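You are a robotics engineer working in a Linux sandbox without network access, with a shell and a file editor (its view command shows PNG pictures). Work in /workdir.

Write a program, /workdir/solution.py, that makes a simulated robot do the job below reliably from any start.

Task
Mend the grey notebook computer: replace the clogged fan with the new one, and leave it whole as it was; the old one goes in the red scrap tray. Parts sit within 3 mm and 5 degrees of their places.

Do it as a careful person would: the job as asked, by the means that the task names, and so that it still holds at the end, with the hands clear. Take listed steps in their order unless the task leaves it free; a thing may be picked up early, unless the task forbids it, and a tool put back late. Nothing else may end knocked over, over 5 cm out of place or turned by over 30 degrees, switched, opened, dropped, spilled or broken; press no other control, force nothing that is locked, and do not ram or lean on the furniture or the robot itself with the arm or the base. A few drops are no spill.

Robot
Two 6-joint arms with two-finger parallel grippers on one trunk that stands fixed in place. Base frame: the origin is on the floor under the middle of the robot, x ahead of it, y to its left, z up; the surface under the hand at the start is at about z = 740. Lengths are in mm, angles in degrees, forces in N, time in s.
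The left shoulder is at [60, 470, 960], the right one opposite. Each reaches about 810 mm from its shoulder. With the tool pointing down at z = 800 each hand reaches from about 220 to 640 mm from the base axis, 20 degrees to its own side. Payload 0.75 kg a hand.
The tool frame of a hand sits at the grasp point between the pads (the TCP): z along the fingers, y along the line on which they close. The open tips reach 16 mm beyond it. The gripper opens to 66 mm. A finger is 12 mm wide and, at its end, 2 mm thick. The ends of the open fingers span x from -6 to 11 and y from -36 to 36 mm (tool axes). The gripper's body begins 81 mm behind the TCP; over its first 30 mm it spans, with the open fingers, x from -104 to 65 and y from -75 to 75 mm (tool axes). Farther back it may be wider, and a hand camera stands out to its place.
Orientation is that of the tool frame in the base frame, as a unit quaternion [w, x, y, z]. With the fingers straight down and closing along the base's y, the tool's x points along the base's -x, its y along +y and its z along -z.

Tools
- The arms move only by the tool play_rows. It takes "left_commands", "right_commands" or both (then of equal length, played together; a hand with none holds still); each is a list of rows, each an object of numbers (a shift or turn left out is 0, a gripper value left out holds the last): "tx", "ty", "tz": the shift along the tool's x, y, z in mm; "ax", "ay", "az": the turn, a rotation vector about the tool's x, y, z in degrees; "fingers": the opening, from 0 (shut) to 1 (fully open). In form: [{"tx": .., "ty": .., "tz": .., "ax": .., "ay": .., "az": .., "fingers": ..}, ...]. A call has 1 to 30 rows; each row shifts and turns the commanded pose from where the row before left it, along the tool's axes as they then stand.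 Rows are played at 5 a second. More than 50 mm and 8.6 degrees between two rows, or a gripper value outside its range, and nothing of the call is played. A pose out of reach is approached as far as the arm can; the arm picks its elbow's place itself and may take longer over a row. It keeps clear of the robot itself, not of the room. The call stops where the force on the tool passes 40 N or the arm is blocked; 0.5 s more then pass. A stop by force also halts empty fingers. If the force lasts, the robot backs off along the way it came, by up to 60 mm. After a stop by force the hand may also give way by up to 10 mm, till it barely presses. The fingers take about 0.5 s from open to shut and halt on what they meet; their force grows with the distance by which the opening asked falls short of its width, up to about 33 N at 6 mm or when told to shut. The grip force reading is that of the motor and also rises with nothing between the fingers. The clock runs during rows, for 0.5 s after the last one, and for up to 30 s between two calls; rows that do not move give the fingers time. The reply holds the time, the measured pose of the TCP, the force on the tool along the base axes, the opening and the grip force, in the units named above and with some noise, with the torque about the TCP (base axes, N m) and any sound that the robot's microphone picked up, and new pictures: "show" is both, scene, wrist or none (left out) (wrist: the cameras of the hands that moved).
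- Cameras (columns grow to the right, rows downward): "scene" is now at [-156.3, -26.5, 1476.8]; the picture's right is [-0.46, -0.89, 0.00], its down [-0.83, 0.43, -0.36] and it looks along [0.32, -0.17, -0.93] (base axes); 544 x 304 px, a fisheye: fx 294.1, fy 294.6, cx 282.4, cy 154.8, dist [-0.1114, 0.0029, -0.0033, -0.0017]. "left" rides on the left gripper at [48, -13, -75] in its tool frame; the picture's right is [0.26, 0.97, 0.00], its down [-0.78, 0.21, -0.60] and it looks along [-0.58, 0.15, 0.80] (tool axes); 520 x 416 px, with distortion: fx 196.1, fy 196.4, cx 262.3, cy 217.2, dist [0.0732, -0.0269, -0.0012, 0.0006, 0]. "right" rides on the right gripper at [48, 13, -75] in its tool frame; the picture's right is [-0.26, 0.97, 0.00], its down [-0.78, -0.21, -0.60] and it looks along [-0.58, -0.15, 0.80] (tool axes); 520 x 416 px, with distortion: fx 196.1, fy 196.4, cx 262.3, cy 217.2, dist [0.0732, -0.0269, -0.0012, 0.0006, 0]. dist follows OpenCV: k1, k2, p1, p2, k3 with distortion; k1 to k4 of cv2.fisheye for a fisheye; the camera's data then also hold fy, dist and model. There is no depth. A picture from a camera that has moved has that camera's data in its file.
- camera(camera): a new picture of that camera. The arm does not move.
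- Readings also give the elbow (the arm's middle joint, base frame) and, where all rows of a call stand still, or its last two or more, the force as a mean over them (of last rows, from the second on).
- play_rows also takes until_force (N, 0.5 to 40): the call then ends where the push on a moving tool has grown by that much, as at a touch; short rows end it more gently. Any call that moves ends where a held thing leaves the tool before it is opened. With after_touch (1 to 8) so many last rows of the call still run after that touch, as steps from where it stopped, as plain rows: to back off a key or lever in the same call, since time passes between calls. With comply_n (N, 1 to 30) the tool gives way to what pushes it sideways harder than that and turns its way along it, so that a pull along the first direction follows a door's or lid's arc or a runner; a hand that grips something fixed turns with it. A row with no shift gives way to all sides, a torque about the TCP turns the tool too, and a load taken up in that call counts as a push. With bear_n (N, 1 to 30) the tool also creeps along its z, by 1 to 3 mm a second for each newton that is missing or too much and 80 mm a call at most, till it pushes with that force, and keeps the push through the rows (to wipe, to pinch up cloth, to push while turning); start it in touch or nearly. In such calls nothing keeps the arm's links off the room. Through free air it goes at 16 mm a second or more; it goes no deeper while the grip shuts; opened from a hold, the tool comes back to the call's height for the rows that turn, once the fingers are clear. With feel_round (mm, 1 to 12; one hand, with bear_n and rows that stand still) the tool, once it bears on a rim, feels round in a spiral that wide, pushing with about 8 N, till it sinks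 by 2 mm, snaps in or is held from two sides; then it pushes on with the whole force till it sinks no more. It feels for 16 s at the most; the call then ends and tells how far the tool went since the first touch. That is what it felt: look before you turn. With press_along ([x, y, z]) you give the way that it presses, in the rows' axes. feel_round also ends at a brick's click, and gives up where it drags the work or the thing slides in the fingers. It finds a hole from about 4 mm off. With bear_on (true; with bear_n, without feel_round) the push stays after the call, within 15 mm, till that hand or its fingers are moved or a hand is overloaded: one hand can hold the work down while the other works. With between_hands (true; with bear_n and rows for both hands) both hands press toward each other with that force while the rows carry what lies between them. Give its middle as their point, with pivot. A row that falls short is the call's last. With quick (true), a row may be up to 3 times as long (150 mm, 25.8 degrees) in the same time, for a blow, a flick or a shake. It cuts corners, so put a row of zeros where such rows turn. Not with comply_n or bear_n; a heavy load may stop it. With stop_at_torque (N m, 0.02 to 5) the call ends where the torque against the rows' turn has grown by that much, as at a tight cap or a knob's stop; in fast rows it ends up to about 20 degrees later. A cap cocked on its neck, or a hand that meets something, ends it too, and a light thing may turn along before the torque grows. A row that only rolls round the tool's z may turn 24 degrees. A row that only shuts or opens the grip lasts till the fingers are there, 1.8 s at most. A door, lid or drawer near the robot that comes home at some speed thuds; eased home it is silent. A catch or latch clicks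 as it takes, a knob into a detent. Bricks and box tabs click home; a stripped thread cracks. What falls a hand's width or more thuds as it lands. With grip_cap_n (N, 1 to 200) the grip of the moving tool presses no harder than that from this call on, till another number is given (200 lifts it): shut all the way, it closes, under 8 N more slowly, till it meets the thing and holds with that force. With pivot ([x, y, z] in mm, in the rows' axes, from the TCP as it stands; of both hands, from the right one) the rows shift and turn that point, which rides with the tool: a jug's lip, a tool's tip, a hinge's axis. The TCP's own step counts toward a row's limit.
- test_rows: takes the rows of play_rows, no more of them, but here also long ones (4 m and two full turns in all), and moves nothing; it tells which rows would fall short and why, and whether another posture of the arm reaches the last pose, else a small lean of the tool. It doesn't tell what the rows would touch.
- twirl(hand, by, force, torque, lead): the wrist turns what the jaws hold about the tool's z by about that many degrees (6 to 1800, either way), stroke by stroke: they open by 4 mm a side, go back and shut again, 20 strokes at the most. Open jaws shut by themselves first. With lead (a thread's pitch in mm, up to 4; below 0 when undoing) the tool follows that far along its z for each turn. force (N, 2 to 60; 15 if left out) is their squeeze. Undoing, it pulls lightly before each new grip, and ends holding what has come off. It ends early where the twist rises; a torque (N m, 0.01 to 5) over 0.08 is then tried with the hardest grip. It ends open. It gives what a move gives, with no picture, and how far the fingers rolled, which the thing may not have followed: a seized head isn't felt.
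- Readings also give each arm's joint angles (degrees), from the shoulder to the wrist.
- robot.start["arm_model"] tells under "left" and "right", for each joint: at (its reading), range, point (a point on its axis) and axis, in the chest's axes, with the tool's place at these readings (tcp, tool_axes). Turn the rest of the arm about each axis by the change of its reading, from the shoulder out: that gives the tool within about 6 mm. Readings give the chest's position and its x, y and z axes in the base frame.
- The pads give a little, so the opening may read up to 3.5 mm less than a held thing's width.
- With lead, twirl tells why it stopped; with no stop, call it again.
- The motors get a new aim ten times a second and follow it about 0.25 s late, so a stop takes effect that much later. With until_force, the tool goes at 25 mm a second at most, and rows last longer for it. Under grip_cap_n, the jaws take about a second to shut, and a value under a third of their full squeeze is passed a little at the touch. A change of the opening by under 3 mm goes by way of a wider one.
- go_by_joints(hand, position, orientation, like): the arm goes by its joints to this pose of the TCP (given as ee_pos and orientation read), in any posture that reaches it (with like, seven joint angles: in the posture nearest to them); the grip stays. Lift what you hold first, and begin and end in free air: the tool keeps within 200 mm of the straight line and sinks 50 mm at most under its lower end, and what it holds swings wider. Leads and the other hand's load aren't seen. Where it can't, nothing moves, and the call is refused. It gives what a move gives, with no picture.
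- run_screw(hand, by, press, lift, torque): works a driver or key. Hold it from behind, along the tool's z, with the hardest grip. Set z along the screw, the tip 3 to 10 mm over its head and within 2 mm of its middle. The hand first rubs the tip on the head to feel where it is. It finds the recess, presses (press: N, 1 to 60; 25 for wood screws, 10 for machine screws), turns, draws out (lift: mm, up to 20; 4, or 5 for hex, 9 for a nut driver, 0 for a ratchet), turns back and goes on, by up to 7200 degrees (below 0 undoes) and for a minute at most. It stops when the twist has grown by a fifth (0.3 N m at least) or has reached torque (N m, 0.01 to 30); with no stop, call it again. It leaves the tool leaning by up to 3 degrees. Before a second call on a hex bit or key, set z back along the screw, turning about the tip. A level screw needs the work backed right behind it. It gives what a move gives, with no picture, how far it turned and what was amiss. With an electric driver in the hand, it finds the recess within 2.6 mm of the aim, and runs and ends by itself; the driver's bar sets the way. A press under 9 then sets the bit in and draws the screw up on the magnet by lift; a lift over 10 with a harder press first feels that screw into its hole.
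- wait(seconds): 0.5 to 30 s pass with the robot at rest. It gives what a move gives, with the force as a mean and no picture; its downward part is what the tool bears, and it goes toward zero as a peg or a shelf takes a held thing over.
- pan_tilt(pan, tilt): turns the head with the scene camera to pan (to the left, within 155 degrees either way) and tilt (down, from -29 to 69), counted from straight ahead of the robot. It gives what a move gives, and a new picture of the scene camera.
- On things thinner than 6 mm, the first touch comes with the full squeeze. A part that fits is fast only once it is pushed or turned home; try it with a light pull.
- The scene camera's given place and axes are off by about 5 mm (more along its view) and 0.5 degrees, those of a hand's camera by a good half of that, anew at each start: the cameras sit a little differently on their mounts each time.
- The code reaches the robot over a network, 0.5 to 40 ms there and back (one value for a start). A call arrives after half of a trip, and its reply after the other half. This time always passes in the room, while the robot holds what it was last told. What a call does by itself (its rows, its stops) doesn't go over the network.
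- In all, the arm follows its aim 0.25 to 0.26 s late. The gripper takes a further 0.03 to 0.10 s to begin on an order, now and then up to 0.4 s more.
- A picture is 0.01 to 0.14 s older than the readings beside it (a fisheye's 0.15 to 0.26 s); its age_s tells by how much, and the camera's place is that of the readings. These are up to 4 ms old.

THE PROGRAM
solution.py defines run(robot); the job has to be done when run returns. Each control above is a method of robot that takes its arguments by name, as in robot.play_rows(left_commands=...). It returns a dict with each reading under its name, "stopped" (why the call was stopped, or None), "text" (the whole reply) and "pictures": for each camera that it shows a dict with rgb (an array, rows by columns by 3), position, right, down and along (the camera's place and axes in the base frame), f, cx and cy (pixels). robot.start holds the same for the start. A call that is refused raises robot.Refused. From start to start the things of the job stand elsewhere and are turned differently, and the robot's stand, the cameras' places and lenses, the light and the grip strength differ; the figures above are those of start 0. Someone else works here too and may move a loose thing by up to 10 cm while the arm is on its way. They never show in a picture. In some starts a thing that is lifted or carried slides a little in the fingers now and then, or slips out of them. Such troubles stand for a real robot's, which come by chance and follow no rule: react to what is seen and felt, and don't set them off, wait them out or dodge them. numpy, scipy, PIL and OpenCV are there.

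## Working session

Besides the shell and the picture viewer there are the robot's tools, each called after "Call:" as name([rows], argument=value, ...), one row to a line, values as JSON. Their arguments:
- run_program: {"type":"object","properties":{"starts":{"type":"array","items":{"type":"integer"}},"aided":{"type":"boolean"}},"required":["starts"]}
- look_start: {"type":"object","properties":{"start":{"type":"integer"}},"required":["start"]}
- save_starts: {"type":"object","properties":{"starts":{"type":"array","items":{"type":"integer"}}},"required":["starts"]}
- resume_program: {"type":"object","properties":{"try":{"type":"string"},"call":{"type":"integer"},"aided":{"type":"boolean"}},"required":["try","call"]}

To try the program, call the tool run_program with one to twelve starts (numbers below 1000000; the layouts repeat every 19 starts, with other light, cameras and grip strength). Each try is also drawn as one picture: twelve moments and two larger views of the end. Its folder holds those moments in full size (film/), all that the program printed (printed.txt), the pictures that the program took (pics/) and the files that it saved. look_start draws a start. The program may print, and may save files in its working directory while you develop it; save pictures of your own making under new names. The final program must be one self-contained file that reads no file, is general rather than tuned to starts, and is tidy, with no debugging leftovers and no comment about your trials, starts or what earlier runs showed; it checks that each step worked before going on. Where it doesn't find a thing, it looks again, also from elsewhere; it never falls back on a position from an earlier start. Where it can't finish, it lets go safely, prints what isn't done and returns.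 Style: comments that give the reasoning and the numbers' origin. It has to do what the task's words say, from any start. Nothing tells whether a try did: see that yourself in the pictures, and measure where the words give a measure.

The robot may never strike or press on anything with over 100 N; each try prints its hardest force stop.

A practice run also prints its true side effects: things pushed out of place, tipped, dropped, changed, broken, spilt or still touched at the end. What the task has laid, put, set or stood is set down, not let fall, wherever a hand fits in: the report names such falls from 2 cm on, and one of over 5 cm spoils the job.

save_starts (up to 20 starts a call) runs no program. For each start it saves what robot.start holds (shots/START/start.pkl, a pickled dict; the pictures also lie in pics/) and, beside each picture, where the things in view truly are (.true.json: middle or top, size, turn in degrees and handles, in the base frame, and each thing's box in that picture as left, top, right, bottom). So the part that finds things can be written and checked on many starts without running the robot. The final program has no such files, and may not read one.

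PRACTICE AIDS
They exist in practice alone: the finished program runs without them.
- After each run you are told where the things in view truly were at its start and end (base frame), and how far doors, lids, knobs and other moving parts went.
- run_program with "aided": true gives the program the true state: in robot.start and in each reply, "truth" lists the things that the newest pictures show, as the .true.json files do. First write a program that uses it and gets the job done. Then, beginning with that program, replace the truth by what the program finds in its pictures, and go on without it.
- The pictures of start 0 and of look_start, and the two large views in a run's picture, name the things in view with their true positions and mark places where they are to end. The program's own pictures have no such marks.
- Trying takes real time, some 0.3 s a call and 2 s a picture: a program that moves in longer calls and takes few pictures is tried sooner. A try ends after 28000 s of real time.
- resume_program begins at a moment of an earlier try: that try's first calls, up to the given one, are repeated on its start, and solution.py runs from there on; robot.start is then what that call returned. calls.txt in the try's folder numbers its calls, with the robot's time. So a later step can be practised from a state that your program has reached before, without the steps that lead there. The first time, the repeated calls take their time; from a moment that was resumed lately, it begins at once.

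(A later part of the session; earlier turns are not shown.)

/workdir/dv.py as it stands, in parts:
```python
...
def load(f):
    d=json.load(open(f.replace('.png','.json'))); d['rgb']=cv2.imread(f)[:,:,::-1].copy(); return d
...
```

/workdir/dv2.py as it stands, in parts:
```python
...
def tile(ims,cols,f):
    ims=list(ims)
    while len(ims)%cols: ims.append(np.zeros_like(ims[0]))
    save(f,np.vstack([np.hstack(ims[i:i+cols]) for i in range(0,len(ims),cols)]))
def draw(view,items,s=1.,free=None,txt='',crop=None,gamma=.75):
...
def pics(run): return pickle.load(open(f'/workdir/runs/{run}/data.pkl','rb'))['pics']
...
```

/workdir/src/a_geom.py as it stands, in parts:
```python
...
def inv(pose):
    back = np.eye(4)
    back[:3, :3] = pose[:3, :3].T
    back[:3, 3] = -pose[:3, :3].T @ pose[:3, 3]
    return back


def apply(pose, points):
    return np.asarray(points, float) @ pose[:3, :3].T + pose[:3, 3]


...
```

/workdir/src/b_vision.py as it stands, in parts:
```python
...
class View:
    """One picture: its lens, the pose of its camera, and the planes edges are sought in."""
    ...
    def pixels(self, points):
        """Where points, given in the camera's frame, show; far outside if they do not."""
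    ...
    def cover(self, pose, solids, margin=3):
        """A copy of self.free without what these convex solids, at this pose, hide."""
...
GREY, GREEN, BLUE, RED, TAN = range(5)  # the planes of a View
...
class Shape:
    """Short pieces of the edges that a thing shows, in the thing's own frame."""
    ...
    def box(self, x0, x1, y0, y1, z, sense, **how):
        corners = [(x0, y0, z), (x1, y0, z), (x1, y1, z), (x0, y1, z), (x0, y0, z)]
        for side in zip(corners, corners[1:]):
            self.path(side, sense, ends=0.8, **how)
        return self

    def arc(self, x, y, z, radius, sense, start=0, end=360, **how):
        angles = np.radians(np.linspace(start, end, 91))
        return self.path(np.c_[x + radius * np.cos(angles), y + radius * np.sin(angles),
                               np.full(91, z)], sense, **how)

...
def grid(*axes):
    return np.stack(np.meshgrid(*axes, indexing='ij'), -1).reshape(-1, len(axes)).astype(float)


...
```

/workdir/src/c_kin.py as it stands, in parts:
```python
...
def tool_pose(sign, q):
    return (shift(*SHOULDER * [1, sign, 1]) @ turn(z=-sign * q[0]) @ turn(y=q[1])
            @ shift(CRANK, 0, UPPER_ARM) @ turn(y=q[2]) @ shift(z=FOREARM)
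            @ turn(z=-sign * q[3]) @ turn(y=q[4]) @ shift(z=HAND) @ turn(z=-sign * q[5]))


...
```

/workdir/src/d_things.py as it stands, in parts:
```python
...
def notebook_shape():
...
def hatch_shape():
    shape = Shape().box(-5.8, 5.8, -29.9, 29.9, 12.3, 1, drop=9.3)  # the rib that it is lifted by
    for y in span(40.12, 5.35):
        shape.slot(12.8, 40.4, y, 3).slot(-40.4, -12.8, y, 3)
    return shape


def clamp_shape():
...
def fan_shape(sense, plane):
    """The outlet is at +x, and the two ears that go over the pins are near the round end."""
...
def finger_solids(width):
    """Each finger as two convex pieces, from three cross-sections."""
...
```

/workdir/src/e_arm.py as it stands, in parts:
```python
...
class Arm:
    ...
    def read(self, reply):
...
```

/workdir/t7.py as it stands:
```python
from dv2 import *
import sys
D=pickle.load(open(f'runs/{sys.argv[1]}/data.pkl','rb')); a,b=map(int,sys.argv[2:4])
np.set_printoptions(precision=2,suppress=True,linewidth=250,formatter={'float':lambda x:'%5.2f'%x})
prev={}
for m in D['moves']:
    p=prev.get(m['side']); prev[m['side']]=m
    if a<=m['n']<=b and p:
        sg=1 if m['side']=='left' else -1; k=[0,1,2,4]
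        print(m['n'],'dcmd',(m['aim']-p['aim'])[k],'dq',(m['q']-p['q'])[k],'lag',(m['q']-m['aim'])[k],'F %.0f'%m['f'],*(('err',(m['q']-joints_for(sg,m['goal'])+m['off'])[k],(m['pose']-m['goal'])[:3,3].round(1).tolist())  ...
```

View /workdir/runs/013_start6/film.png

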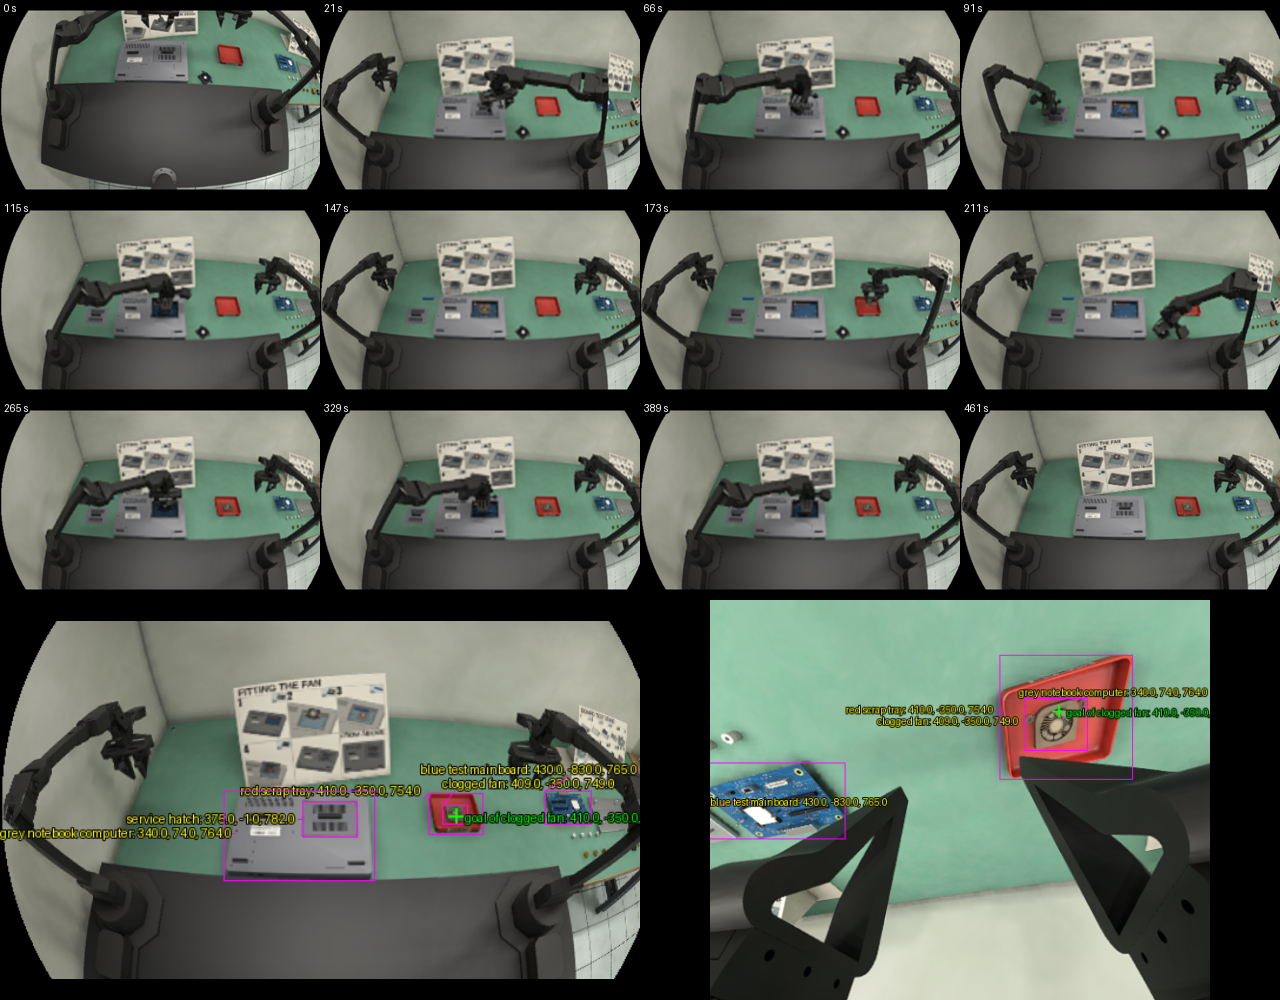

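```bash
cd /workdir; for s in 0 2; do echo == $s; grep -v " look#" runs/013_start$s/printed.txt | grep -v "fingers\| see .* True share \(1.00\|0.9\)\|held True.* share \(1.00\|0.9\)" | cut -c1-200; done
```

```text
== 0
   1     2s mount left share 1.00 n 62 [ 1.4 -0.9  1.   0.   0.  -0.1]
   2     3s mount right share 1.00 n 62 [-2.1 -2.2  1.5 -0.2 -0.1  0.2]
  13    36s survey [341.1 177.1 778.    0.    0.    0.1] [-0.3  0.1  0.1 -0.2  0.2 -1.7] [-0.4 -0.2 -0.2  1.7 -0.7  4.2]
  13    36s sight True new fan share 0.88 n 132 [est-true [-1.  -0.2  0.4] yaw -0.5 tilt 0.1/0 true(nb) [ -19. -242.  -33.]]
  13    36s sight True scrap tray share 0.88 n 66 [est-true [ 0.2 -2.4 -1.4] yaw 0.2 tilt 3.7/0 true(nb) [  70. -425.  -24.]]
  15    36s TAKE left service hatch at [376.3 102.2 775.    0.    0.    0.1] grip yaw 90 lean 0
  23    77s   lower left False end [ 0.6 -1.   0.4] rot [-0.2 -0.  -0.3] | (-1.0 -0.4 11.8 4) (-0.5 0.7 7.7 2) (-1.8 1.8 1.9 2) (0.6 -1.0 0.4 3)
   HEARD 25 pop
  25    80s LAY left service hatch [350.  485.  740.    0.    0.    0.1]
  36    94s   lower left True end [-0.5 -0.2 -0.8] rot [0.3 0.1 0.2] | (-0.1 0.0 11.3 2) (-0.0 -0.2 8.9 2) (-1.3 0.2 6.0 2) (-0.9 -0.1 4.3 3) (2.1 -0.1 3.1 2) (-0.7 -0.3 0.2 2) (-0.5 -0.2 -0.8 15)
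  41    98s TAKE left fan clamp at [368.3 102.2 764.    0.    0.    0.1] grip yaw 90 lean 0
  50   112s   lower left False end [-0.3  1.7 -0.1] rot [0.3 0.1 0. ] | (-0.5 0.7 12.6 1) (-0.7 0.2 7.3 1) (1.0 0.3 4.5 2) (-0.3 1.7 -0.1 2)
   HEARD 52 pop
  52   115s LAY left fan clamp [465.  435.  740.    0.    0.    0.1]
  64   129s   lower left True end [ 1.5 -0.5 -0.7] rot [-0.2 -0.5  0.2] | (2.1 -1.2 13.8 3) (0.4 0.7 10.5 3) (-2.3 -0.0 6.6 2) (-0.8 -0.3 5.0 2) (1.9 0.6 4.1 4) (-0.7 -1.0 1.7 1) (0.5 -1.0 0.7 2) (1.1
  74   142s TAKE left clogged fan at [384.3 102.2 753.    0.    0.    0.1] grip yaw 0 lean 0
  79   152s   see clogged fan True share 0.84 n 109 [est-true [0.  0.2 2.3] yaw 0.1 tilt 0.8/0 true(nb) [ 43. -75. -20.]]
  84   158s   lower left False end [ 1.3 -0.5  0.5] rot [0.  0.1 0.1] | (0.4 -0.8 10.5 0) (0.9 -0.0 7.4 2) (0.7 0.1 5.2 3) (1.3 -0.5 0.5 1)
  87   162s LAY left clogged fan [281.4  52.  778.    0.    0.    0.1]
 101   176s   lower left True end [ 0.4 -0.9  0.5] rot [-0.3 -0.1 -0.5] | (0.5 -1.9 13.6 1) (0.5 -1.2 12.5 2) (0.4 0.2 10.9 2) (-0.3 0.5 8.7 2) (-0.5 0.9 6.8 2) (0.3 -0.5 4.6 2) (-0.3 0.4 2.6 1) (-0.6
 109   188s TAKE right clogged fan at [282.3  51.1 778.6   0.1   0.7  -0.4] grip yaw 0 lean 0
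 119   201s   lower right False end [ 0.2  0.1 -3. ] rot [-0.3 -0.1  0.1] | (0.9 -0.1 12.0 2) (0.5 -0.0 8.8 2) (-0.2 0.4 5.0 3) (-0.5 -0.1 2.6 2) (0.2 0.1 -3.0 1)
 123   209s   see scrap tray True share 0.80 n 40 [est-true [2.1 0.1 1.2] yaw -0.0 tilt 1.3/0 true(nb) [  70. -425.  -24.]]
 130   218s   lower right True end [ 1.3 -0.2  3.8] rot [-0.1 -0.3 -0.1] | (0.2 0.7 11.1 2) (-0.8 0.0 9.5 1) (-1.2 -1.0 6.9 2) (-2.3 -0.4 3.9 2) (1.3 -0.2 3.8 10)
 139   226s TAKE right new fan at [321.7 -65.1 739.9   0.1   0.1 123.7] grip yaw 0 lean 0
 148   244s   lower right False end [-1.5 -1.4  0.5] rot [-0.4  0.1 -0.3] | (-1.2 0.4 11.8 2) (1.0 -1.1 8.0 3) (0.8 0.2 5.6 2) (-1.5 -1.4 0.5 1)
 150   248s LAY right new fan [265.  -60.  740.    0.    0.    0.1]
 163   267s   lower right True end [0.9 0.8 0.1] rot [ 0.1 -0.2 -0. ] | (1.9 0.2 14.5 1) (-0.1 -0.3 12.2 2) (-0.8 -1.2 8.9 1) (-0.4 1.9 6.8 1) (-0.3 -0.3 3.7 -4) (-1.6 0.5 3.1 1) (-0.3 -0.2 0.9 2) (0.
 170   276s TAKE left new fan at [264.9 -58.7 739.9   0.1   1.1   0.2] grip yaw 0 lean 0
 182   293s   lower left False end [-0.  -0.1 -0.6] rot [ 0.  -0.2  0.4] | (0.1 0.7 11.1 -4) (-0.9 0.6 7.8 1) (-0.6 0.0 4.3 1) (-0.6 -0.2 1.3 2) (-0.7 0.0 1.1 2) (-0.0 -0.1 -0.6 1)
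 184   296s SEAT new fan
 187   300s   held True new fan share 0.88 n 119 [ 0.3  0.1 -0.2  0.2  0.8  0.5] [est-true [-0.1  0.6  0.5] yaw -0.4 tilt 1.1/1 true(nb) [ 44. -77.  27.]]
 190   303s   held True new fan share 0.72 n 116 [ 0.2 -0.1 -0.5  0.2 -0.2 -0.1] [est-true [-0.4  0.2  0.9] yaw -0.2 tilt 0.4/1 true(nb) [ 43. -75.   4.]]
 213   325s   lower left True end [ 0.5 -0.8  0.9] rot [ 0.1 -0.  -0.6] | (0.1 -0.5 20.1 1) (-0.6 0.6 18.6 2) (-0.3 0.4 17.3 1) (-0.2 0.3 14.7 2) (-0.1 0.1 13.8 3) (-0.2 0.1 12.2 2) (-0.2 -0.0 10.7 2)
 216   330s   see new fan False share 0.64 n 132 [est-true [0.5 0.3 1.4] yaw 0.4 tilt 0.1/0 true(nb) [ 43. -76. -20.]]
 218   330s TAKE left fan clamp at [466.8 434.2 739.2   0.8   0.6   1.3] grip yaw 90 lean 0
 229   344s   lower left False end [ 0.2 -1.1 -0.6] rot [ 0.1 -0.1 -0.2] | (-0.0 -0.5 11.5 3) (0.1 1.2 8.6 2) (-1.6 1.3 4.2 2) (1.0 -1.0 2.2 2) (0.2 -1.1 -0.6 1)
 231   347s SEAT fan clamp
   HEARD 244 snap
 247   365s   lower left True end [ 0.1  0.2 -0.3] rot [0.3 0.3 0.1] | (0.3 0.1 11.3 3) (-0.4 -0.0 9.3 1) (-1.0 -0.4 7.2 2) (-0.8 -0.3 6.3 2) (0.1 0.1 4.1 1) (0.1 -0.1 2.6 2) (0.3 -0.0 1.5 2) (0.2 -0.
 256   373s   lower left True end [ 0.4 -0.1 -0.1] rot [0.3 0.3 0.1] | (0.1 0.2 -0.3 13) (0.2 0.1 -0.3 14) (0.2 0.1 -0.3 16) (0.2 0.1 -0.3 16) (0.3 -0.0 -0.0 19) (0.3 -0.0 -0.0 20) (0.3 -0.0 -0.0 22) 
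   HEARD 257 pop
 261   378s TAKE left service hatch at [349.6 484.4 739.5  -0.4  -0.1   0.3] grip yaw 90 lean 0
 267   388s   see service hatch False share 0.32 n 136 [est-true [26.  24.1 -0.4] yaw 1.4 tilt 0.5/0 true(nb) [-26. 276. -32.]]
Again: the service hatch is not where it was
 273   398s TAKE left service hatch at [310.  453.  739.3  -0.3   0.5  -1.5] grip yaw 90 lean 0
 285   419s   lower left False end [-0.8  0.9  0.4] rot [0.1 0.1 0. ] | (-0.1 -0.5 11.3 3) (2.3 -0.8 8.4 3) (1.3 0.4 5.6 2) (-0.2 0.5 1.4 4) (-0.8 0.9 0.4 3)
 287   422s SEAT service hatch
   HEARD 304 snap
 304   441s   lower left True end [-0.4  0.4 -0.7] rot [0.1 0.  0.1] | (-0.4 0.1 5.5 1) (0.1 -0.3 5.0 1) (1.0 -1.2 4.3 1) (0.9 0.1 2.8 5) (0.6 0.1 2.4 3) (-0.2 0.6 0.7 4) (-0.1 0.5 0.7 6) (-0.0 0.4 0.
 313   450s   lower left True end [-0.   0.3 -0.8] rot [0.1 0.  0.1] | (-0.4 0.4 -0.7 12) (-0.3 0.4 -0.7 14) (-0.3 0.4 -0.7 14) (-0.3 0.4 -0.7 16) (-0.2 0.4 -0.7 18) (-0.2 0.4 -0.7 19) (-0.1 0.3 -0.8 
real 853 cpu 123
== 2
   1     1s mount left share 1.00 n 62 [-2.9 -1.5 -0.2  0.1 -0.1 -0.3]
   2     3s mount right share 0.98 n 62 [-2.9 -1.4  5.  -0.   0.   0.3]
  13    36s survey [341.  274.2 778.    0.    0.   -0.2] [ 1.3  0.1 -0.  -2.6 -1.1  0.1] [ 0.9  0.2  0.  -2.2 -0.6 -1.5]
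  13    36s sight True new fan share 0.86 n 132 [est-true [1.6 0.1 0.2] yaw -0.0 tilt 0.5/0 true(nb) [ -18. -230.  -33.]]
  13    36s sight True scrap tray share 0.83 n 66 [est-true [ 3.8 -0.4 -1.1] yaw 0.4 tilt 2.7/0 true(nb) [  70. -425.  -24.]]
  15    36s TAKE left service hatch at [375.8 199.1 775.    0.    0.   -0.2] grip yaw 90 lean 0
  24    78s   lower left False end [ 0.3  0.1 -1. ] rot [ 0.2 -0.1  0.2] | (0.6 1.0 12.8 3) (-0.7 0.2 8.4 2) (0.6 -0.8 4.5 1) (-0.1 -0.8 1.9 2) (0.3 0.1 -1.0 2)
   HEARD 26 pop
  26    80s LAY left service hatch [350.  585.  740.    0.    0.   -0.2]
  39    96s   lower left True end [0.1 0.1 0.1] rot [ 0.2 -0.1 -0.2] | (2.7 0.2 13.1 2) (0.8 -0.2 10.8 2) (-1.0 -0.2 9.7 2) (-1.6 0.8 7.5 2) (-0.8 -0.2 4.9 2) (-0.1 0.1 2.9 2) (1.3 0.5 1.9 3) (1.6 0.4
  44    99s TAKE left fan clamp at [367.8 199.1 764.    0.    0.   -0.2] grip yaw 90 lean 0
  54   114s   lower left False end [-0.3  1.2 -0.8] rot [0.3 0.3 0.1] | (-0.5 -0.7 12.4 2) (-1.1 0.5 8.4 2) (0.0 0.8 4.6 2) (-0.0 0.8 1.3 2) (-0.3 1.2 -0.8 2)
   HEARD 56 pop
  56   117s LAY left fan clamp [470.  535.  740.    0.    0.   -0.2]
  69   132s   lower left True end [ 0.9 -0.8 -2. ] rot [-0.2 -0.3  0.2] | (0.3 -0.2 12.4 1) (0.4 0.4 9.9 2) (0.4 0.0 7.9 3) (-0.1 0.0 6.3 2) (-0.9 0.2 3.5 1) (-0.8 -0.6 0.8 2) (0.1 -0.9 -0.9 3) (0.5 -
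  78   142s TAKE left clogged fan at [383.8 199.1 753.    0.    0.   -0.2] grip yaw 0 lean 0
  89   159s   lower left False end [-0.7  0.3 -1. ] rot [0.3 0.2 0.4] | (0.2 -0.5 12.7 3) (0.3 -0.2 8.6 3) (0.1 0.8 5.1 0) (0.1 0.1 2.2 3) (1.5 -1.7 0.9 2) (-0.7 0.3 -1.0 1)
  91   163s LAY left clogged fan [265.  -35.  740.    0.    0.   -0.2]
 104   177s   lower left True end [ 1.  -0.1  0.6] rot [-0.1  0.1 -0.1] | (-0.3 -1.3 11.5 0) (-1.4 0.4 8.8 1) (0.6 -0.5 7.2 2) (-0.7 0.2 4.5 1) (-0.8 -0.7 3.6 1) (-0.6 0.2 2.0 1) (0.5 0.8 1.1 2) (0.8 
 111   188s TAKE right clogged fan at [265.7 -35.7 740.3   0.1   1.5  -0.4] grip yaw 0 lean 0
 120   200s   lower right False end [-0.2 -0.1 -0.2] rot [-0.2  0.1  0. ] | (0.4 0.3 11.7 2) (0.0 -0.1 7.3 2) (0.7 0.2 4.3 2) (-0.2 -0.1 -0.2 1)
 125   208s   see scrap tray False share 0.92 n 26 [est-true [ 3.8 -0.4 -1.1] yaw 0.4 tilt 2.7/0 true(nb) [  70. -425.  -24.]]
Again: the tray is not where it was
 149   233s   lower right True end [  1.6   0.3 -43.6] rot [ 0.2 -0.3 -0.3] | (-1.8 -1.2 -6.4 0) (-0.3 0.5 -7.4 2) (1.3 1.4 -8.0 2) (-0.2 0.8 -9.3 2) (-0.2 -0.5 -12.4 2) (-1.1 -1.0 -15.4 0) (0.2 0.9 -
 155   237s TAKE right clogged fan at [ 414.1 -151.6  744.2   -0.3    0.2   -0.5] grip yaw 0 lean 0
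 164   247s   lower right False end [-0.3 -1.2 -0.6] rot [-0.   0.   0.1] | (0.5 -0.7 10.0 -2) (-0.3 -1.1 6.1 2) (0.3 -0.7 2.9 2) (1.0 1.7 1.1 1) (-0.3 -1.2 -0.6 1)
 178   265s   lower right True end [-0.5  0.6  0.7] rot [ 0.2  0.2 -0. ] | (-1.3 -1.2 9.4 1) (0.6 0.3 7.6 1) (0.8 -0.7 4.9 0) (0.1 0.1 4.0 2) (0.2 0.5 2.9 2) (-0.8 0.6 0.7 3) (-0.5 0.6 0.7 9)
 185   274s TAKE left new fan at [323.8  44.3 739.7  -0.5   0.1 -78.2] grip yaw 0 lean 0
 195   286s   lower left False end [ 1.4 -1.4  0.5] rot [-0.4 -0.3 -0. ] | (0.1 -0.5 11.4 1) (-0.2 -0.1 8.1 2) (0.0 0.2 4.6 2) (0.4 0.1 1.2 2) (1.4 -1.4 0.5 2)
 197   290s SEAT new fan
 200   295s   held True new fan share 0.84 n 118 [ 1.2 -0.  -0.5  0.3  1.5 -0. ] [est-true [ 0.4 -0.1  0.7] yaw -0.1 tilt 1.4/0 true(nb) [ 44. -77.  27.]]
 202   297s   held True new fan share 0.70 n 118 [ 0.1  0.  -0.  -0.1  0.7  0. ] [est-true [ 0.8 -0.   0.7] yaw -0.0 tilt 1.0/1 true(nb) [ 42. -75.   7.]]
 222   316s   lower left True end [ 0.6 -0.8 -0.1] rot [ 0.   0.  -0.1] | (-0.5 0.5 22.7 2) (-0.4 -0.3 19.7 1) (-0.0 -0.3 18.4 3) (0.0 -0.1 17.3 1) (0.5 -0.3 16.6 1) (-0.0 0.0 15.0 2) (-0.4 0.2 13.6 2
 225   319s   see new fan True share 0.78 n 132 [est-true [0.4 0.4 1.4] yaw 0.0 tilt 0.5/0 true(nb) [ 43. -76. -20.]]
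 227   319s TAKE left fan clamp at [470.5 534.2 738.7   0.9   3.    0.9] grip yaw 90 lean 0
 238   334s   lower left False end [-0.9 -0.2 -0.4] rot [ 0.1  0.1 -0.1] | (0.3 0.0 11.7 -2) (0.6 0.7 8.2 2) (-0.2 1.3 4.5 3) (0.3 0.7 1.1 2) (-0.9 -0.2 -0.4 2)
 240   337s SEAT fan clamp
 245   344s   held True fan clamp share 0.86 n 35 [-0.  -0.1 -0.6 -0.2 -0.3  0.2] [est-true [-0.9  0.2 -0.3] yaw -0.5 tilt 0.5/1 true(nb) [ 27. -75.   7.]]
 259   357s   lower left True end [-0.2  0.5  0.4] rot [ 0.2 -0.  -0.3] | (0.4 0.3 9.7 0) (0.7 0.3 8.8 2) (-0.9 0.2 6.7 1) (-0.0 -0.4 6.4 2) (-0.3 0.1 5.0 4) (-0.3 0.5 3.2 3) (-0.3 0.3 1.8 2) (-0.3 0.
   HEARD 262 snap
 264   362s   lower left True end [0.1 0.3 0.3] rot [ 0.1 -0.1 -0.3] | (-0.2 0.5 0.4 15) (-0.1 0.4 0.4 17) (-0.0 0.4 0.3 19) (-0.0 0.3 0.3 21) (0.1 0.3 0.3 23) (0.1 0.3 0.3 25)
 269   365s TAKE left service hatch at [352.8 585.4 740.6   1.1  -0.   -0.8] grip yaw 90 lean 0
 280   382s   lower left False end [ 0.1 -0.6 -0.4] rot [-0.2 -0.5 -0.6] | (-0.6 -0.4 12.1 2) (3.4 0.8 9.1 2) (0.7 0.8 5.7 2) (-0.6 0.3 2.5 2) (0.1 -0.6 -0.4 3)
 282   385s SEAT service hatch
   HEARD 295 snap
 298   403s   lower left True end [ 0.6 -0.8  1. ] rot [-0.  -0.3 -0.3] | (0.5 -0.0 7.0 0) (-0.2 -0.5 5.0 1) (0.3 -0.2 4.2 3) (0.6 -0.4 3.0 2) (0.6 -0.4 2.2 3) (0.4 -0.8 1.0 2) (0.5 -0.8 1.0 10) (0.6 
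 303   408s   lower left True end [ 0.8 -1.   0.9] rot [-0.1 -0.4 -0.3] | (0.6 -0.8 1.0 15) (0.7 -0.8 0.9 18) (0.7 -0.8 0.9 19) (0.8 -0.9 0.9 22) (0.8 -0.9 0.9 24) (0.8 -1.0 0.9 26)
real 815 cpu 116
```

```bash
cd /workdir; cat > t10.py <<'E'
from dv2 import *
import sys
exec(open('src/d_things.py').read())
SH={'service hatch':hatch_shape(),'fan clamp':clamp_shape(),'clogged fan':fan_shape(-1,TAN),'new fan':fan_shape(1,GREY).arc(0,0,10.5,7.2,-1,every=2),'scrap tray':Shape().box(-60, 60, -70, 70, 28, -1, plane=RED, every=8, drop=28)}
NB=notebook_shape()
def show(run,i,s=1.2,crop=None):
    P=pics(run)[i]; v=View(P['lens']); sg=1 if P['side']=='left' else -1
    v.pose=tool_pose(sg,P['q']+P['off'])@P['mount']; v.free=v.cover(inv(P['mount']),finger_solids(P['w']),2)
    free=v.cover(inv(v.pose),[apply(p,grid((-.5,.5),(-.5,.5),(0,1))*SZ[k]) for k,p in P['things'].items() if p is not None])
    items=[(NB,inv(v.pose)@P['nb'],free)]
    if 'seen' in P: items.append((SH[P['seen'][0]],inv(v.pose)@P['seen'][1]))
    c=None
    if crop: c=(v.pixels(apply(inv(v.pose)@P['seen'][1],[0,0,5.])),crop)
    return draw(v,items,s,txt=f"{run} #{i} n{P['n']}",crop=c)
SZ={'service hatch':(106,134,13),'fan clamp':(12,78,10),'clogged fan':(54,78,11),'new fan':(54,78,11),'scrap tray':(120,140,28)}
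if __name__=='__main__':
    a=sys.argv[1:]; s=float(a[0]); crop=int(a[1]); ims=[]
    for x in a[2:]:
        if '_' in x: run=x
        else: ims.append(show(run,int(x),s,crop or None))
    tile(ims,3 if len(ims)!=4 else 2,'pics/v.png')
E
grep "look#" runs/013_start6/printed.txt | sed -n 24,32p | cut -c1-150; python t10.py 2.2 230 013_start6 25 26 27 28 29 30
```

```text
 164   265s  look#23 left [384.1   0.5 798.3] share 0.94 n 83 sure [ 1.13  0.21  0.24 -4.43  0.24 -1.01]
 190   290s  look#24 left [385.8   0.8 792.4] share 0.91 n 78 sure [ 1.18  0.28  0.21 -4.53  0.22 -0.76]
 196   298s  look#25 left [467.3 337.5 817.9] share 0.00 n 0 UNSURE [ 1.18  0.28  0.21 -4.53  0.22 -0.76]
 198   299s  look#26 left [463.2 337.1 774.8] share 0.00 n 0 UNSURE [ 1.18  0.28  0.21 -4.53  0.22 -0.76]
 208   312s  look#27 left [362.9   7.7 813.7] share 1.00 n 142 sure [ 1.09  0.33 -0.06 -4.17  0.61 -1.16]
 210   314s  look#28 left [365.2   5.1 797.9] share 0.98 n 121 sure [ 1.12  0.19 -0.01 -4.16  0.65 -1.18]
 244   350s  look#29 left [366.2  -0.1 848.5] share 1.00 n 234 sure [ 1.    0.34 -0.08 -3.97  0.55 -1.16]
 248   355s  look#30 left [363.9  -3.6 850.7] share 1.00 n 161 sure [ 1.13  0.55 -0.46 -3.99  0.74 -1.25]
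 250   357s  look#31 left [366.8  -2.7 803.1] share 1.00 n 86 sure [ 1.17  0.64 -0.67 -4.14  1.   -1.11]
```

```bash
cd /workdir; grep -n "look#2[6-9]\|look#3[0-5]" -A1 runs/013_start0/printed.txt | cut -c1-170; python - <<'E'
import pickle
for r in ('013_start0','013_start2','013_start6'):
    print(r,[(i,P['n'],P['seen'][0][:7],P['part'] is not None) for i,P in enumerate(pickle.load(open(f'/workdir/runs/{r}/data.pkl','rb'))['pics']) if 'seen' in P])
E
```

```text
90: 187   300s  look#26 left [389.4 100.9 817.6] share 0.99 n 135 sure [-0.62  0.01  0.12  0.33  0.09 -2.51]
91- 187   300s   held True new fan share 0.88 n 119 [ 0.3  0.1 -0.2  0.2  0.8  0.5] [est-true [-0.1  0.6  0.5] yaw -0.4 tilt 1.1/1 true(nb) [ 44. -77.  27.]]
92: 190   303s  look#27 left [388.2 102.5 794.6] share 0.97 n 93 sure [-0.7   0.11 -0.11  0.48  0.28 -2.54]
93- 190   303s   held True new fan share 0.72 n 116 [ 0.2 -0.1 -0.5  0.2 -0.2 -0.1] [est-true [-0.4  0.2  0.9] yaw -0.2 tilt 0.4/1 true(nb) [ 43. -75.   4.]]
--
96: 216   330s  look#28 left [388.3 101.8 792.1] share 1.00 n 97 sure [-0.66  0.15 -0.18  0.45  0.37 -2.52]
97- 216   330s   see new fan False share 0.64 n 132 [est-true [0.5 0.3 1.4] yaw 0.4 tilt 0.1/0 true(nb) [ 43. -76. -20.]]
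--
99: 222   337s  look#29 left [468.8 437.8 820.8] share 0.00 n 0 UNSURE [-0.66  0.15 -0.18  0.45  0.37 -2.52]
100- 222   337s   see fan clamp True share 0.98 n 62 [est-true [-1.6  0.2 -1.6] yaw 0.0 tilt 1.2/0 true(nb) [130. 256. -33.]]
101: 224   339s  look#30 left [469.3 436.5 776.4] share 0.00 n 0 UNSURE [-0.66  0.15 -0.18  0.45  0.37 -2.52]
102- 224   339s   see fan clamp True share 0.98 n 62 [est-true [-1.7  0.8 -2. ] yaw -0.2 tilt 1.9/0 true(nb) [130. 256. -33.]]
--
106: 234   353s  look#31 left [368.5 107.8 817.7] share 0.96 n 155 sure [-0.5  -0.14  0.45  0.02 -0.1  -2.  ]
107- 234   353s   held True fan clamp share 1.00 n 38 [-0.3  0.5 -1.6 -0.1 -0.6 -0.4] [est-true [-0.1  0.8 -1.5] yaw -0.3 tilt 0.5/0 true(nb) [ 27. -74.  30.]]
108: 236   354s  look#32 left [369.7 106.5 795.8] share 0.97 n 131 sure [-0.47 -0.24  0.66 -0.06 -0.42 -2.1 ]
109- 236   354s   held True fan clamp share 0.97 n 37 [ 0.  -0.2 -0.6 -0.3 -0.4  0.2] [est-true [ 0.2  0.3 -0.8] yaw -0.2 tilt 0.3/1 true(nb) [ 28. -75.   8.]]
--
115: 259   378s  look#33 left [368.8 106.8 800.2] share 0.96 n 212 sure [-0.42 -0.22  0.56 -0.12 -0.16 -1.93]
116- 259   378s   see fan clamp True share 0.98 n 62 [est-true [-0.3  0.5 -0.4] yaw -0.0 tilt 1.5/0 true(nb) [ 27. -75.  -9.]]
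--
118: 265   385s  look#34 left [349.7 487.8 822.9] share 0.00 n 0 UNSURE [-0.42 -0.22  0.56 -0.12 -0.16 -1.93]
119- 265   385s   see service hatch True share 1.00 n 153 [est-true [ 1.   4.1 -0.4] yaw 0.4 tilt 0.5/0 true(nb) [ -1. 296. -32.]]
120: 267   388s  look#35 left [340.4 480.3 778. ] share 0.00 n 0 UNSURE [-0.42 -0.22  0.56 -0.12 -0.16 -1.93]
121- 267   388s   see service hatch False share 0.32 n 136 [est-true [26.  24.1 -0.4] yaw 1.4 tilt 0.5/0 true(nb) [-26. 276. -32.]]
013_start0 [(4, 17, 'service', False), (5, 19, 'service', False), (6, 28, 'service', True), (7, 39, 'service', False), (8, 44, 'fan cla', False), (9, 46, 'fan cla', False), (10, 55, 'fan cla', True), (11, 68, 'fan cla', False), (12, 77, 'clogged', False), (13, 79, 'clogged', False), (14, 90, 'clogged', True), (15, 105, 'clogged', False), (16, 112, 'clogged', False), (17, 114, 'clogged', False), (18, 123, 'scrap t', True), (19, 133, 'clogged', False), (20, 142, 'new fan', False), (21, 144, 'new fan', False), (22, 153, 'new fan', True), (23, 166, 'new fan', False), (24, 173, 'new fan', False), (25, 175, 'new fan', False), (26, 187, 'new fan', True), (27, 190, 'new fan', True), (28, 216, 'new fan', False), (29, 222, 'fan cla', False), (30, 224, 'fan cla', False), (31, 234, 'fan cla', True), (32, 236, 'fan cla', True), (33, 259, 'fan cla', False), (34, 265, 'service', False), (35, 267, 'service', False), (36, 271, 'service', False), (37, 277, 'service', False), (38, 279, 'service', False), (39, 290, 'service', True), (40, 292, 'service', True), (41, 316, 'service', False)]
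013_start2 [(4, 17, 'service', False), (5, 19, 'service', False), (6, 29, 'service', True), (7, 42, 'service', False), (8, 47, 'fan cla', False), (9, 49, 'fan cla', False), (10, 59, 'fan cla', True), (11, 72, 'fan cla', False), (12, 81, 'clogged', False), (13, 83, 'clogged', False), (14, 94, 'clogged', True), (15, 107, 'clogged', False), (16, 114, 'clogged', False), (17, 116, 'clogged', False), (18, 125, 'scrap t', True), (19, 153, 'clogged', False), (20, 156, 'clogged', False), (21, 158, 'clogged', False), (22, 169, 'scrap t', True), (23, 181, 'clogged', False), (24, 188, 'new fan', False), (25, 190, 'new fan', False), (26, 200, 'new fan', True), (27, 202, 'new fan', True), (28, 225, 'new fan', False), (29, 231, 'fan cla', False), (30, 233, 'fan cla', False), (31, 243, 'fan cla', True), (32, 245, 'fan cla', True), (33, 267, 'fan cla', False), (34, 273, 'service', False), (35, 275, 'service', False), (36, 285, 'service', True), (37, 287, 'service', True), (38, 306, 'service', False)]
013_start6 [(4, 17, 'service', False), (5, 19, 'service', False), (6, 29, 'service', True), (7, 42, 'service', False), (8, 48, 'fan cla', False), (9, 50, 'fan cla', False), (10, 59, 'fan cla', True), (11, 73, 'fan cla', False), (12, 80, 'clogged', False), (13, 82, 'clogged', False), (14, 93, 'scrap t', True), (15, 105, 'clogged', False), (16, 116, 'new fan', False), (17, 118, 'new fan', False), (18, 130, 'new fan', True), (19, 145, 'new fan', False), (20, 151, 'new fan', False), (21, 153, 'new fan', False), (22, 162, 'new fan', True), (23, 164, 'new fan', True), (24, 190, 'new fan', False), (25, 196, 'fan cla', False), (26, 198, 'fan cla', False), (27, 208, 'fan cla', True), (28, 210, 'fan cla', True), (29, 244, 'fan cla', False), (30, 248, 'fan cla', False), (31, 250, 'fan cla', False), (32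, 259, 'fan cla', True), (33, 261, 'fan cla', True), (34, 288, 'fan cla', False), (35, 295, 'service', False), (36, 297, 'service', False), (37, 307, 'service', True), (38, 309, 'service', True), (39, 335, 'service', False)]
```

```bash
cd /workdir; python t10.py 2.2 230 013_start0 13 26 27 28 33 013_start2 18; python t7.py 013_start0 236 260
```

```text
237 dcmd [ 0.40  0.33  0.57 -1.16] dq [ 0.10  0.40  0.36 -0.88] lag [-0.23  0.63 -0.81  0.84] F 3 err [-0.04  0.07 -0.21  0.29] [0.3, 0.1, 0.3]
238 dcmd [ 0.04  0.06  0.23 -0.44] dq [ 0.08  0.05  0.40 -0.68] lag [-0.18  0.61 -0.64  0.60] F 1 err [ 0.05 -0.02  0.17 -0.24] [-0.4, -0.0, -0.6]
239 dcmd [-0.05  0.25 -0.69 -0.03] dq [ 0.04  0.22  0.07 -0.30] lag [-0.09  0.58  0.13  0.33] F 2 err [ 0.08 -0.03  0.20 -0.27] [-1.0, -0.4, -0.6]
240 dcmd [-0.21  0.27 -0.17 -0.00] dq [-0.03  0.11 -0.00 -0.11] lag [ 0.09  0.42  0.30  0.23] F 2 err [ 0.06 -0.16  0.17 -0.11] [-0.8, -0.3, 0.6]
241 dcmd [-0.06  0.26 -0.16 -0.01] dq [-0.07  0.42 -0.30  0.12] lag [ 0.08  0.58  0.15  0.36] F 1 err [-0.02  0.16 -0.15  0.13] [0.1, 0.1, -0.7]
242 dcmd [-0.00  0.17  0.02 -0.19] dq [ 0.01  0.25 -0.15  0.01] lag [ 0.09  0.66 -0.02  0.55] F 2
243 dcmd [-0.00  0.17  0.02 -0.19] dq [-0.04  0.26 -0.24  0.22] lag [ 0.05  0.75 -0.28  0.96] F 2
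244 dcmd [-0.00  0.17  0.02 -0.19] dq [ 0.01  0.14  0.04 -0.17] lag [ 0.06  0.71 -0.26  0.98] F 5
245 dcmd [ 0.00  0.17  0.02 -0.19] dq [-0.01  0.02  0.07 -0.10] lag [ 0.05  0.56 -0.21  1.07] F 10
246 dcmd [-0.00  0.17  0.02 -0.19] dq [ 0.00  0.00  0.00  0.00] lag [ 0.05  0.39 -0.23  1.26] F 11
247 dcmd [ 0.00  0.17  0.02 -0.19] dq [ 0.00  0.00  0.00  0.00] lag [ 0.05  0.22 -0.24  1.45] F 13
248 dcmd [ 0.00  0.11  0.01 -0.13] dq [-0.00  0.02 -0.04  0.02] lag [ 0.05  0.13 -0.30  1.60] F 14
249 dcmd [ 0.00  0.11  0.01 -0.13] dq [ 0.00  0.00  0.00  0.00] lag [ 0.05  0.01 -0.31  1.73] F 16
250 dcmd [ 0.00  0.11  0.01 -0.13] dq [ 0.00  0.00  0.00  0.00] lag [ 0.05 -0.10 -0.32  1.85] F 16
251 dcmd [ 0.00  0.11  0.01 -0.13] dq [-0.00 -0.01 -0.05  0.06] lag [ 0.05 -0.23 -0.38  2.04] F 19
252 dcmd [-0.00  0.11  0.01 -0.13] dq [ 0.00  0.00  0.00  0.00] lag [ 0.05 -0.34 -0.39  2.16] F 20
253 dcmd [ 0.00  0.11  0.01 -0.13] dq [ 0.00  0.00  0.00  0.00] lag [ 0.05 -0.46 -0.41  2.29] F 22
254 dcmd [ 0.00  0.11  0.01 -0.13] dq [-0.00  0.02 -0.04  0.02] lag [ 0.05 -0.55 -0.46  2.44] F 23
255 dcmd [ 0.00  0.11  0.01 -0.13] dq [ 0.00  0.01  0.00 -0.01] lag [ 0.05 -0.65 -0.47  2.55] F 24
256 dcmd [ 0.00  0.11  0.01 -0.13] dq [ 0.00  0.00  0.00  0.00] lag [ 0.05 -0.77 -0.49  2.68] F 26
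257 dcmd [ 0.00  0.00  0.00  0.00] dq [ 0.01 -0.08  0.06  0.02] lag [ 0.06 -0.84 -0.43  2.70] F 1
258 dcmd [-0.00 -5.96 -1.01  5.36] dq [-0.05 -2.17 -0.49  2.79] lag [ 0.01  2.94  0.09  0.13] F -4 err [-0.05  0.26 -0.06 -0.07] [0.5, 0.6, -1.9]
```

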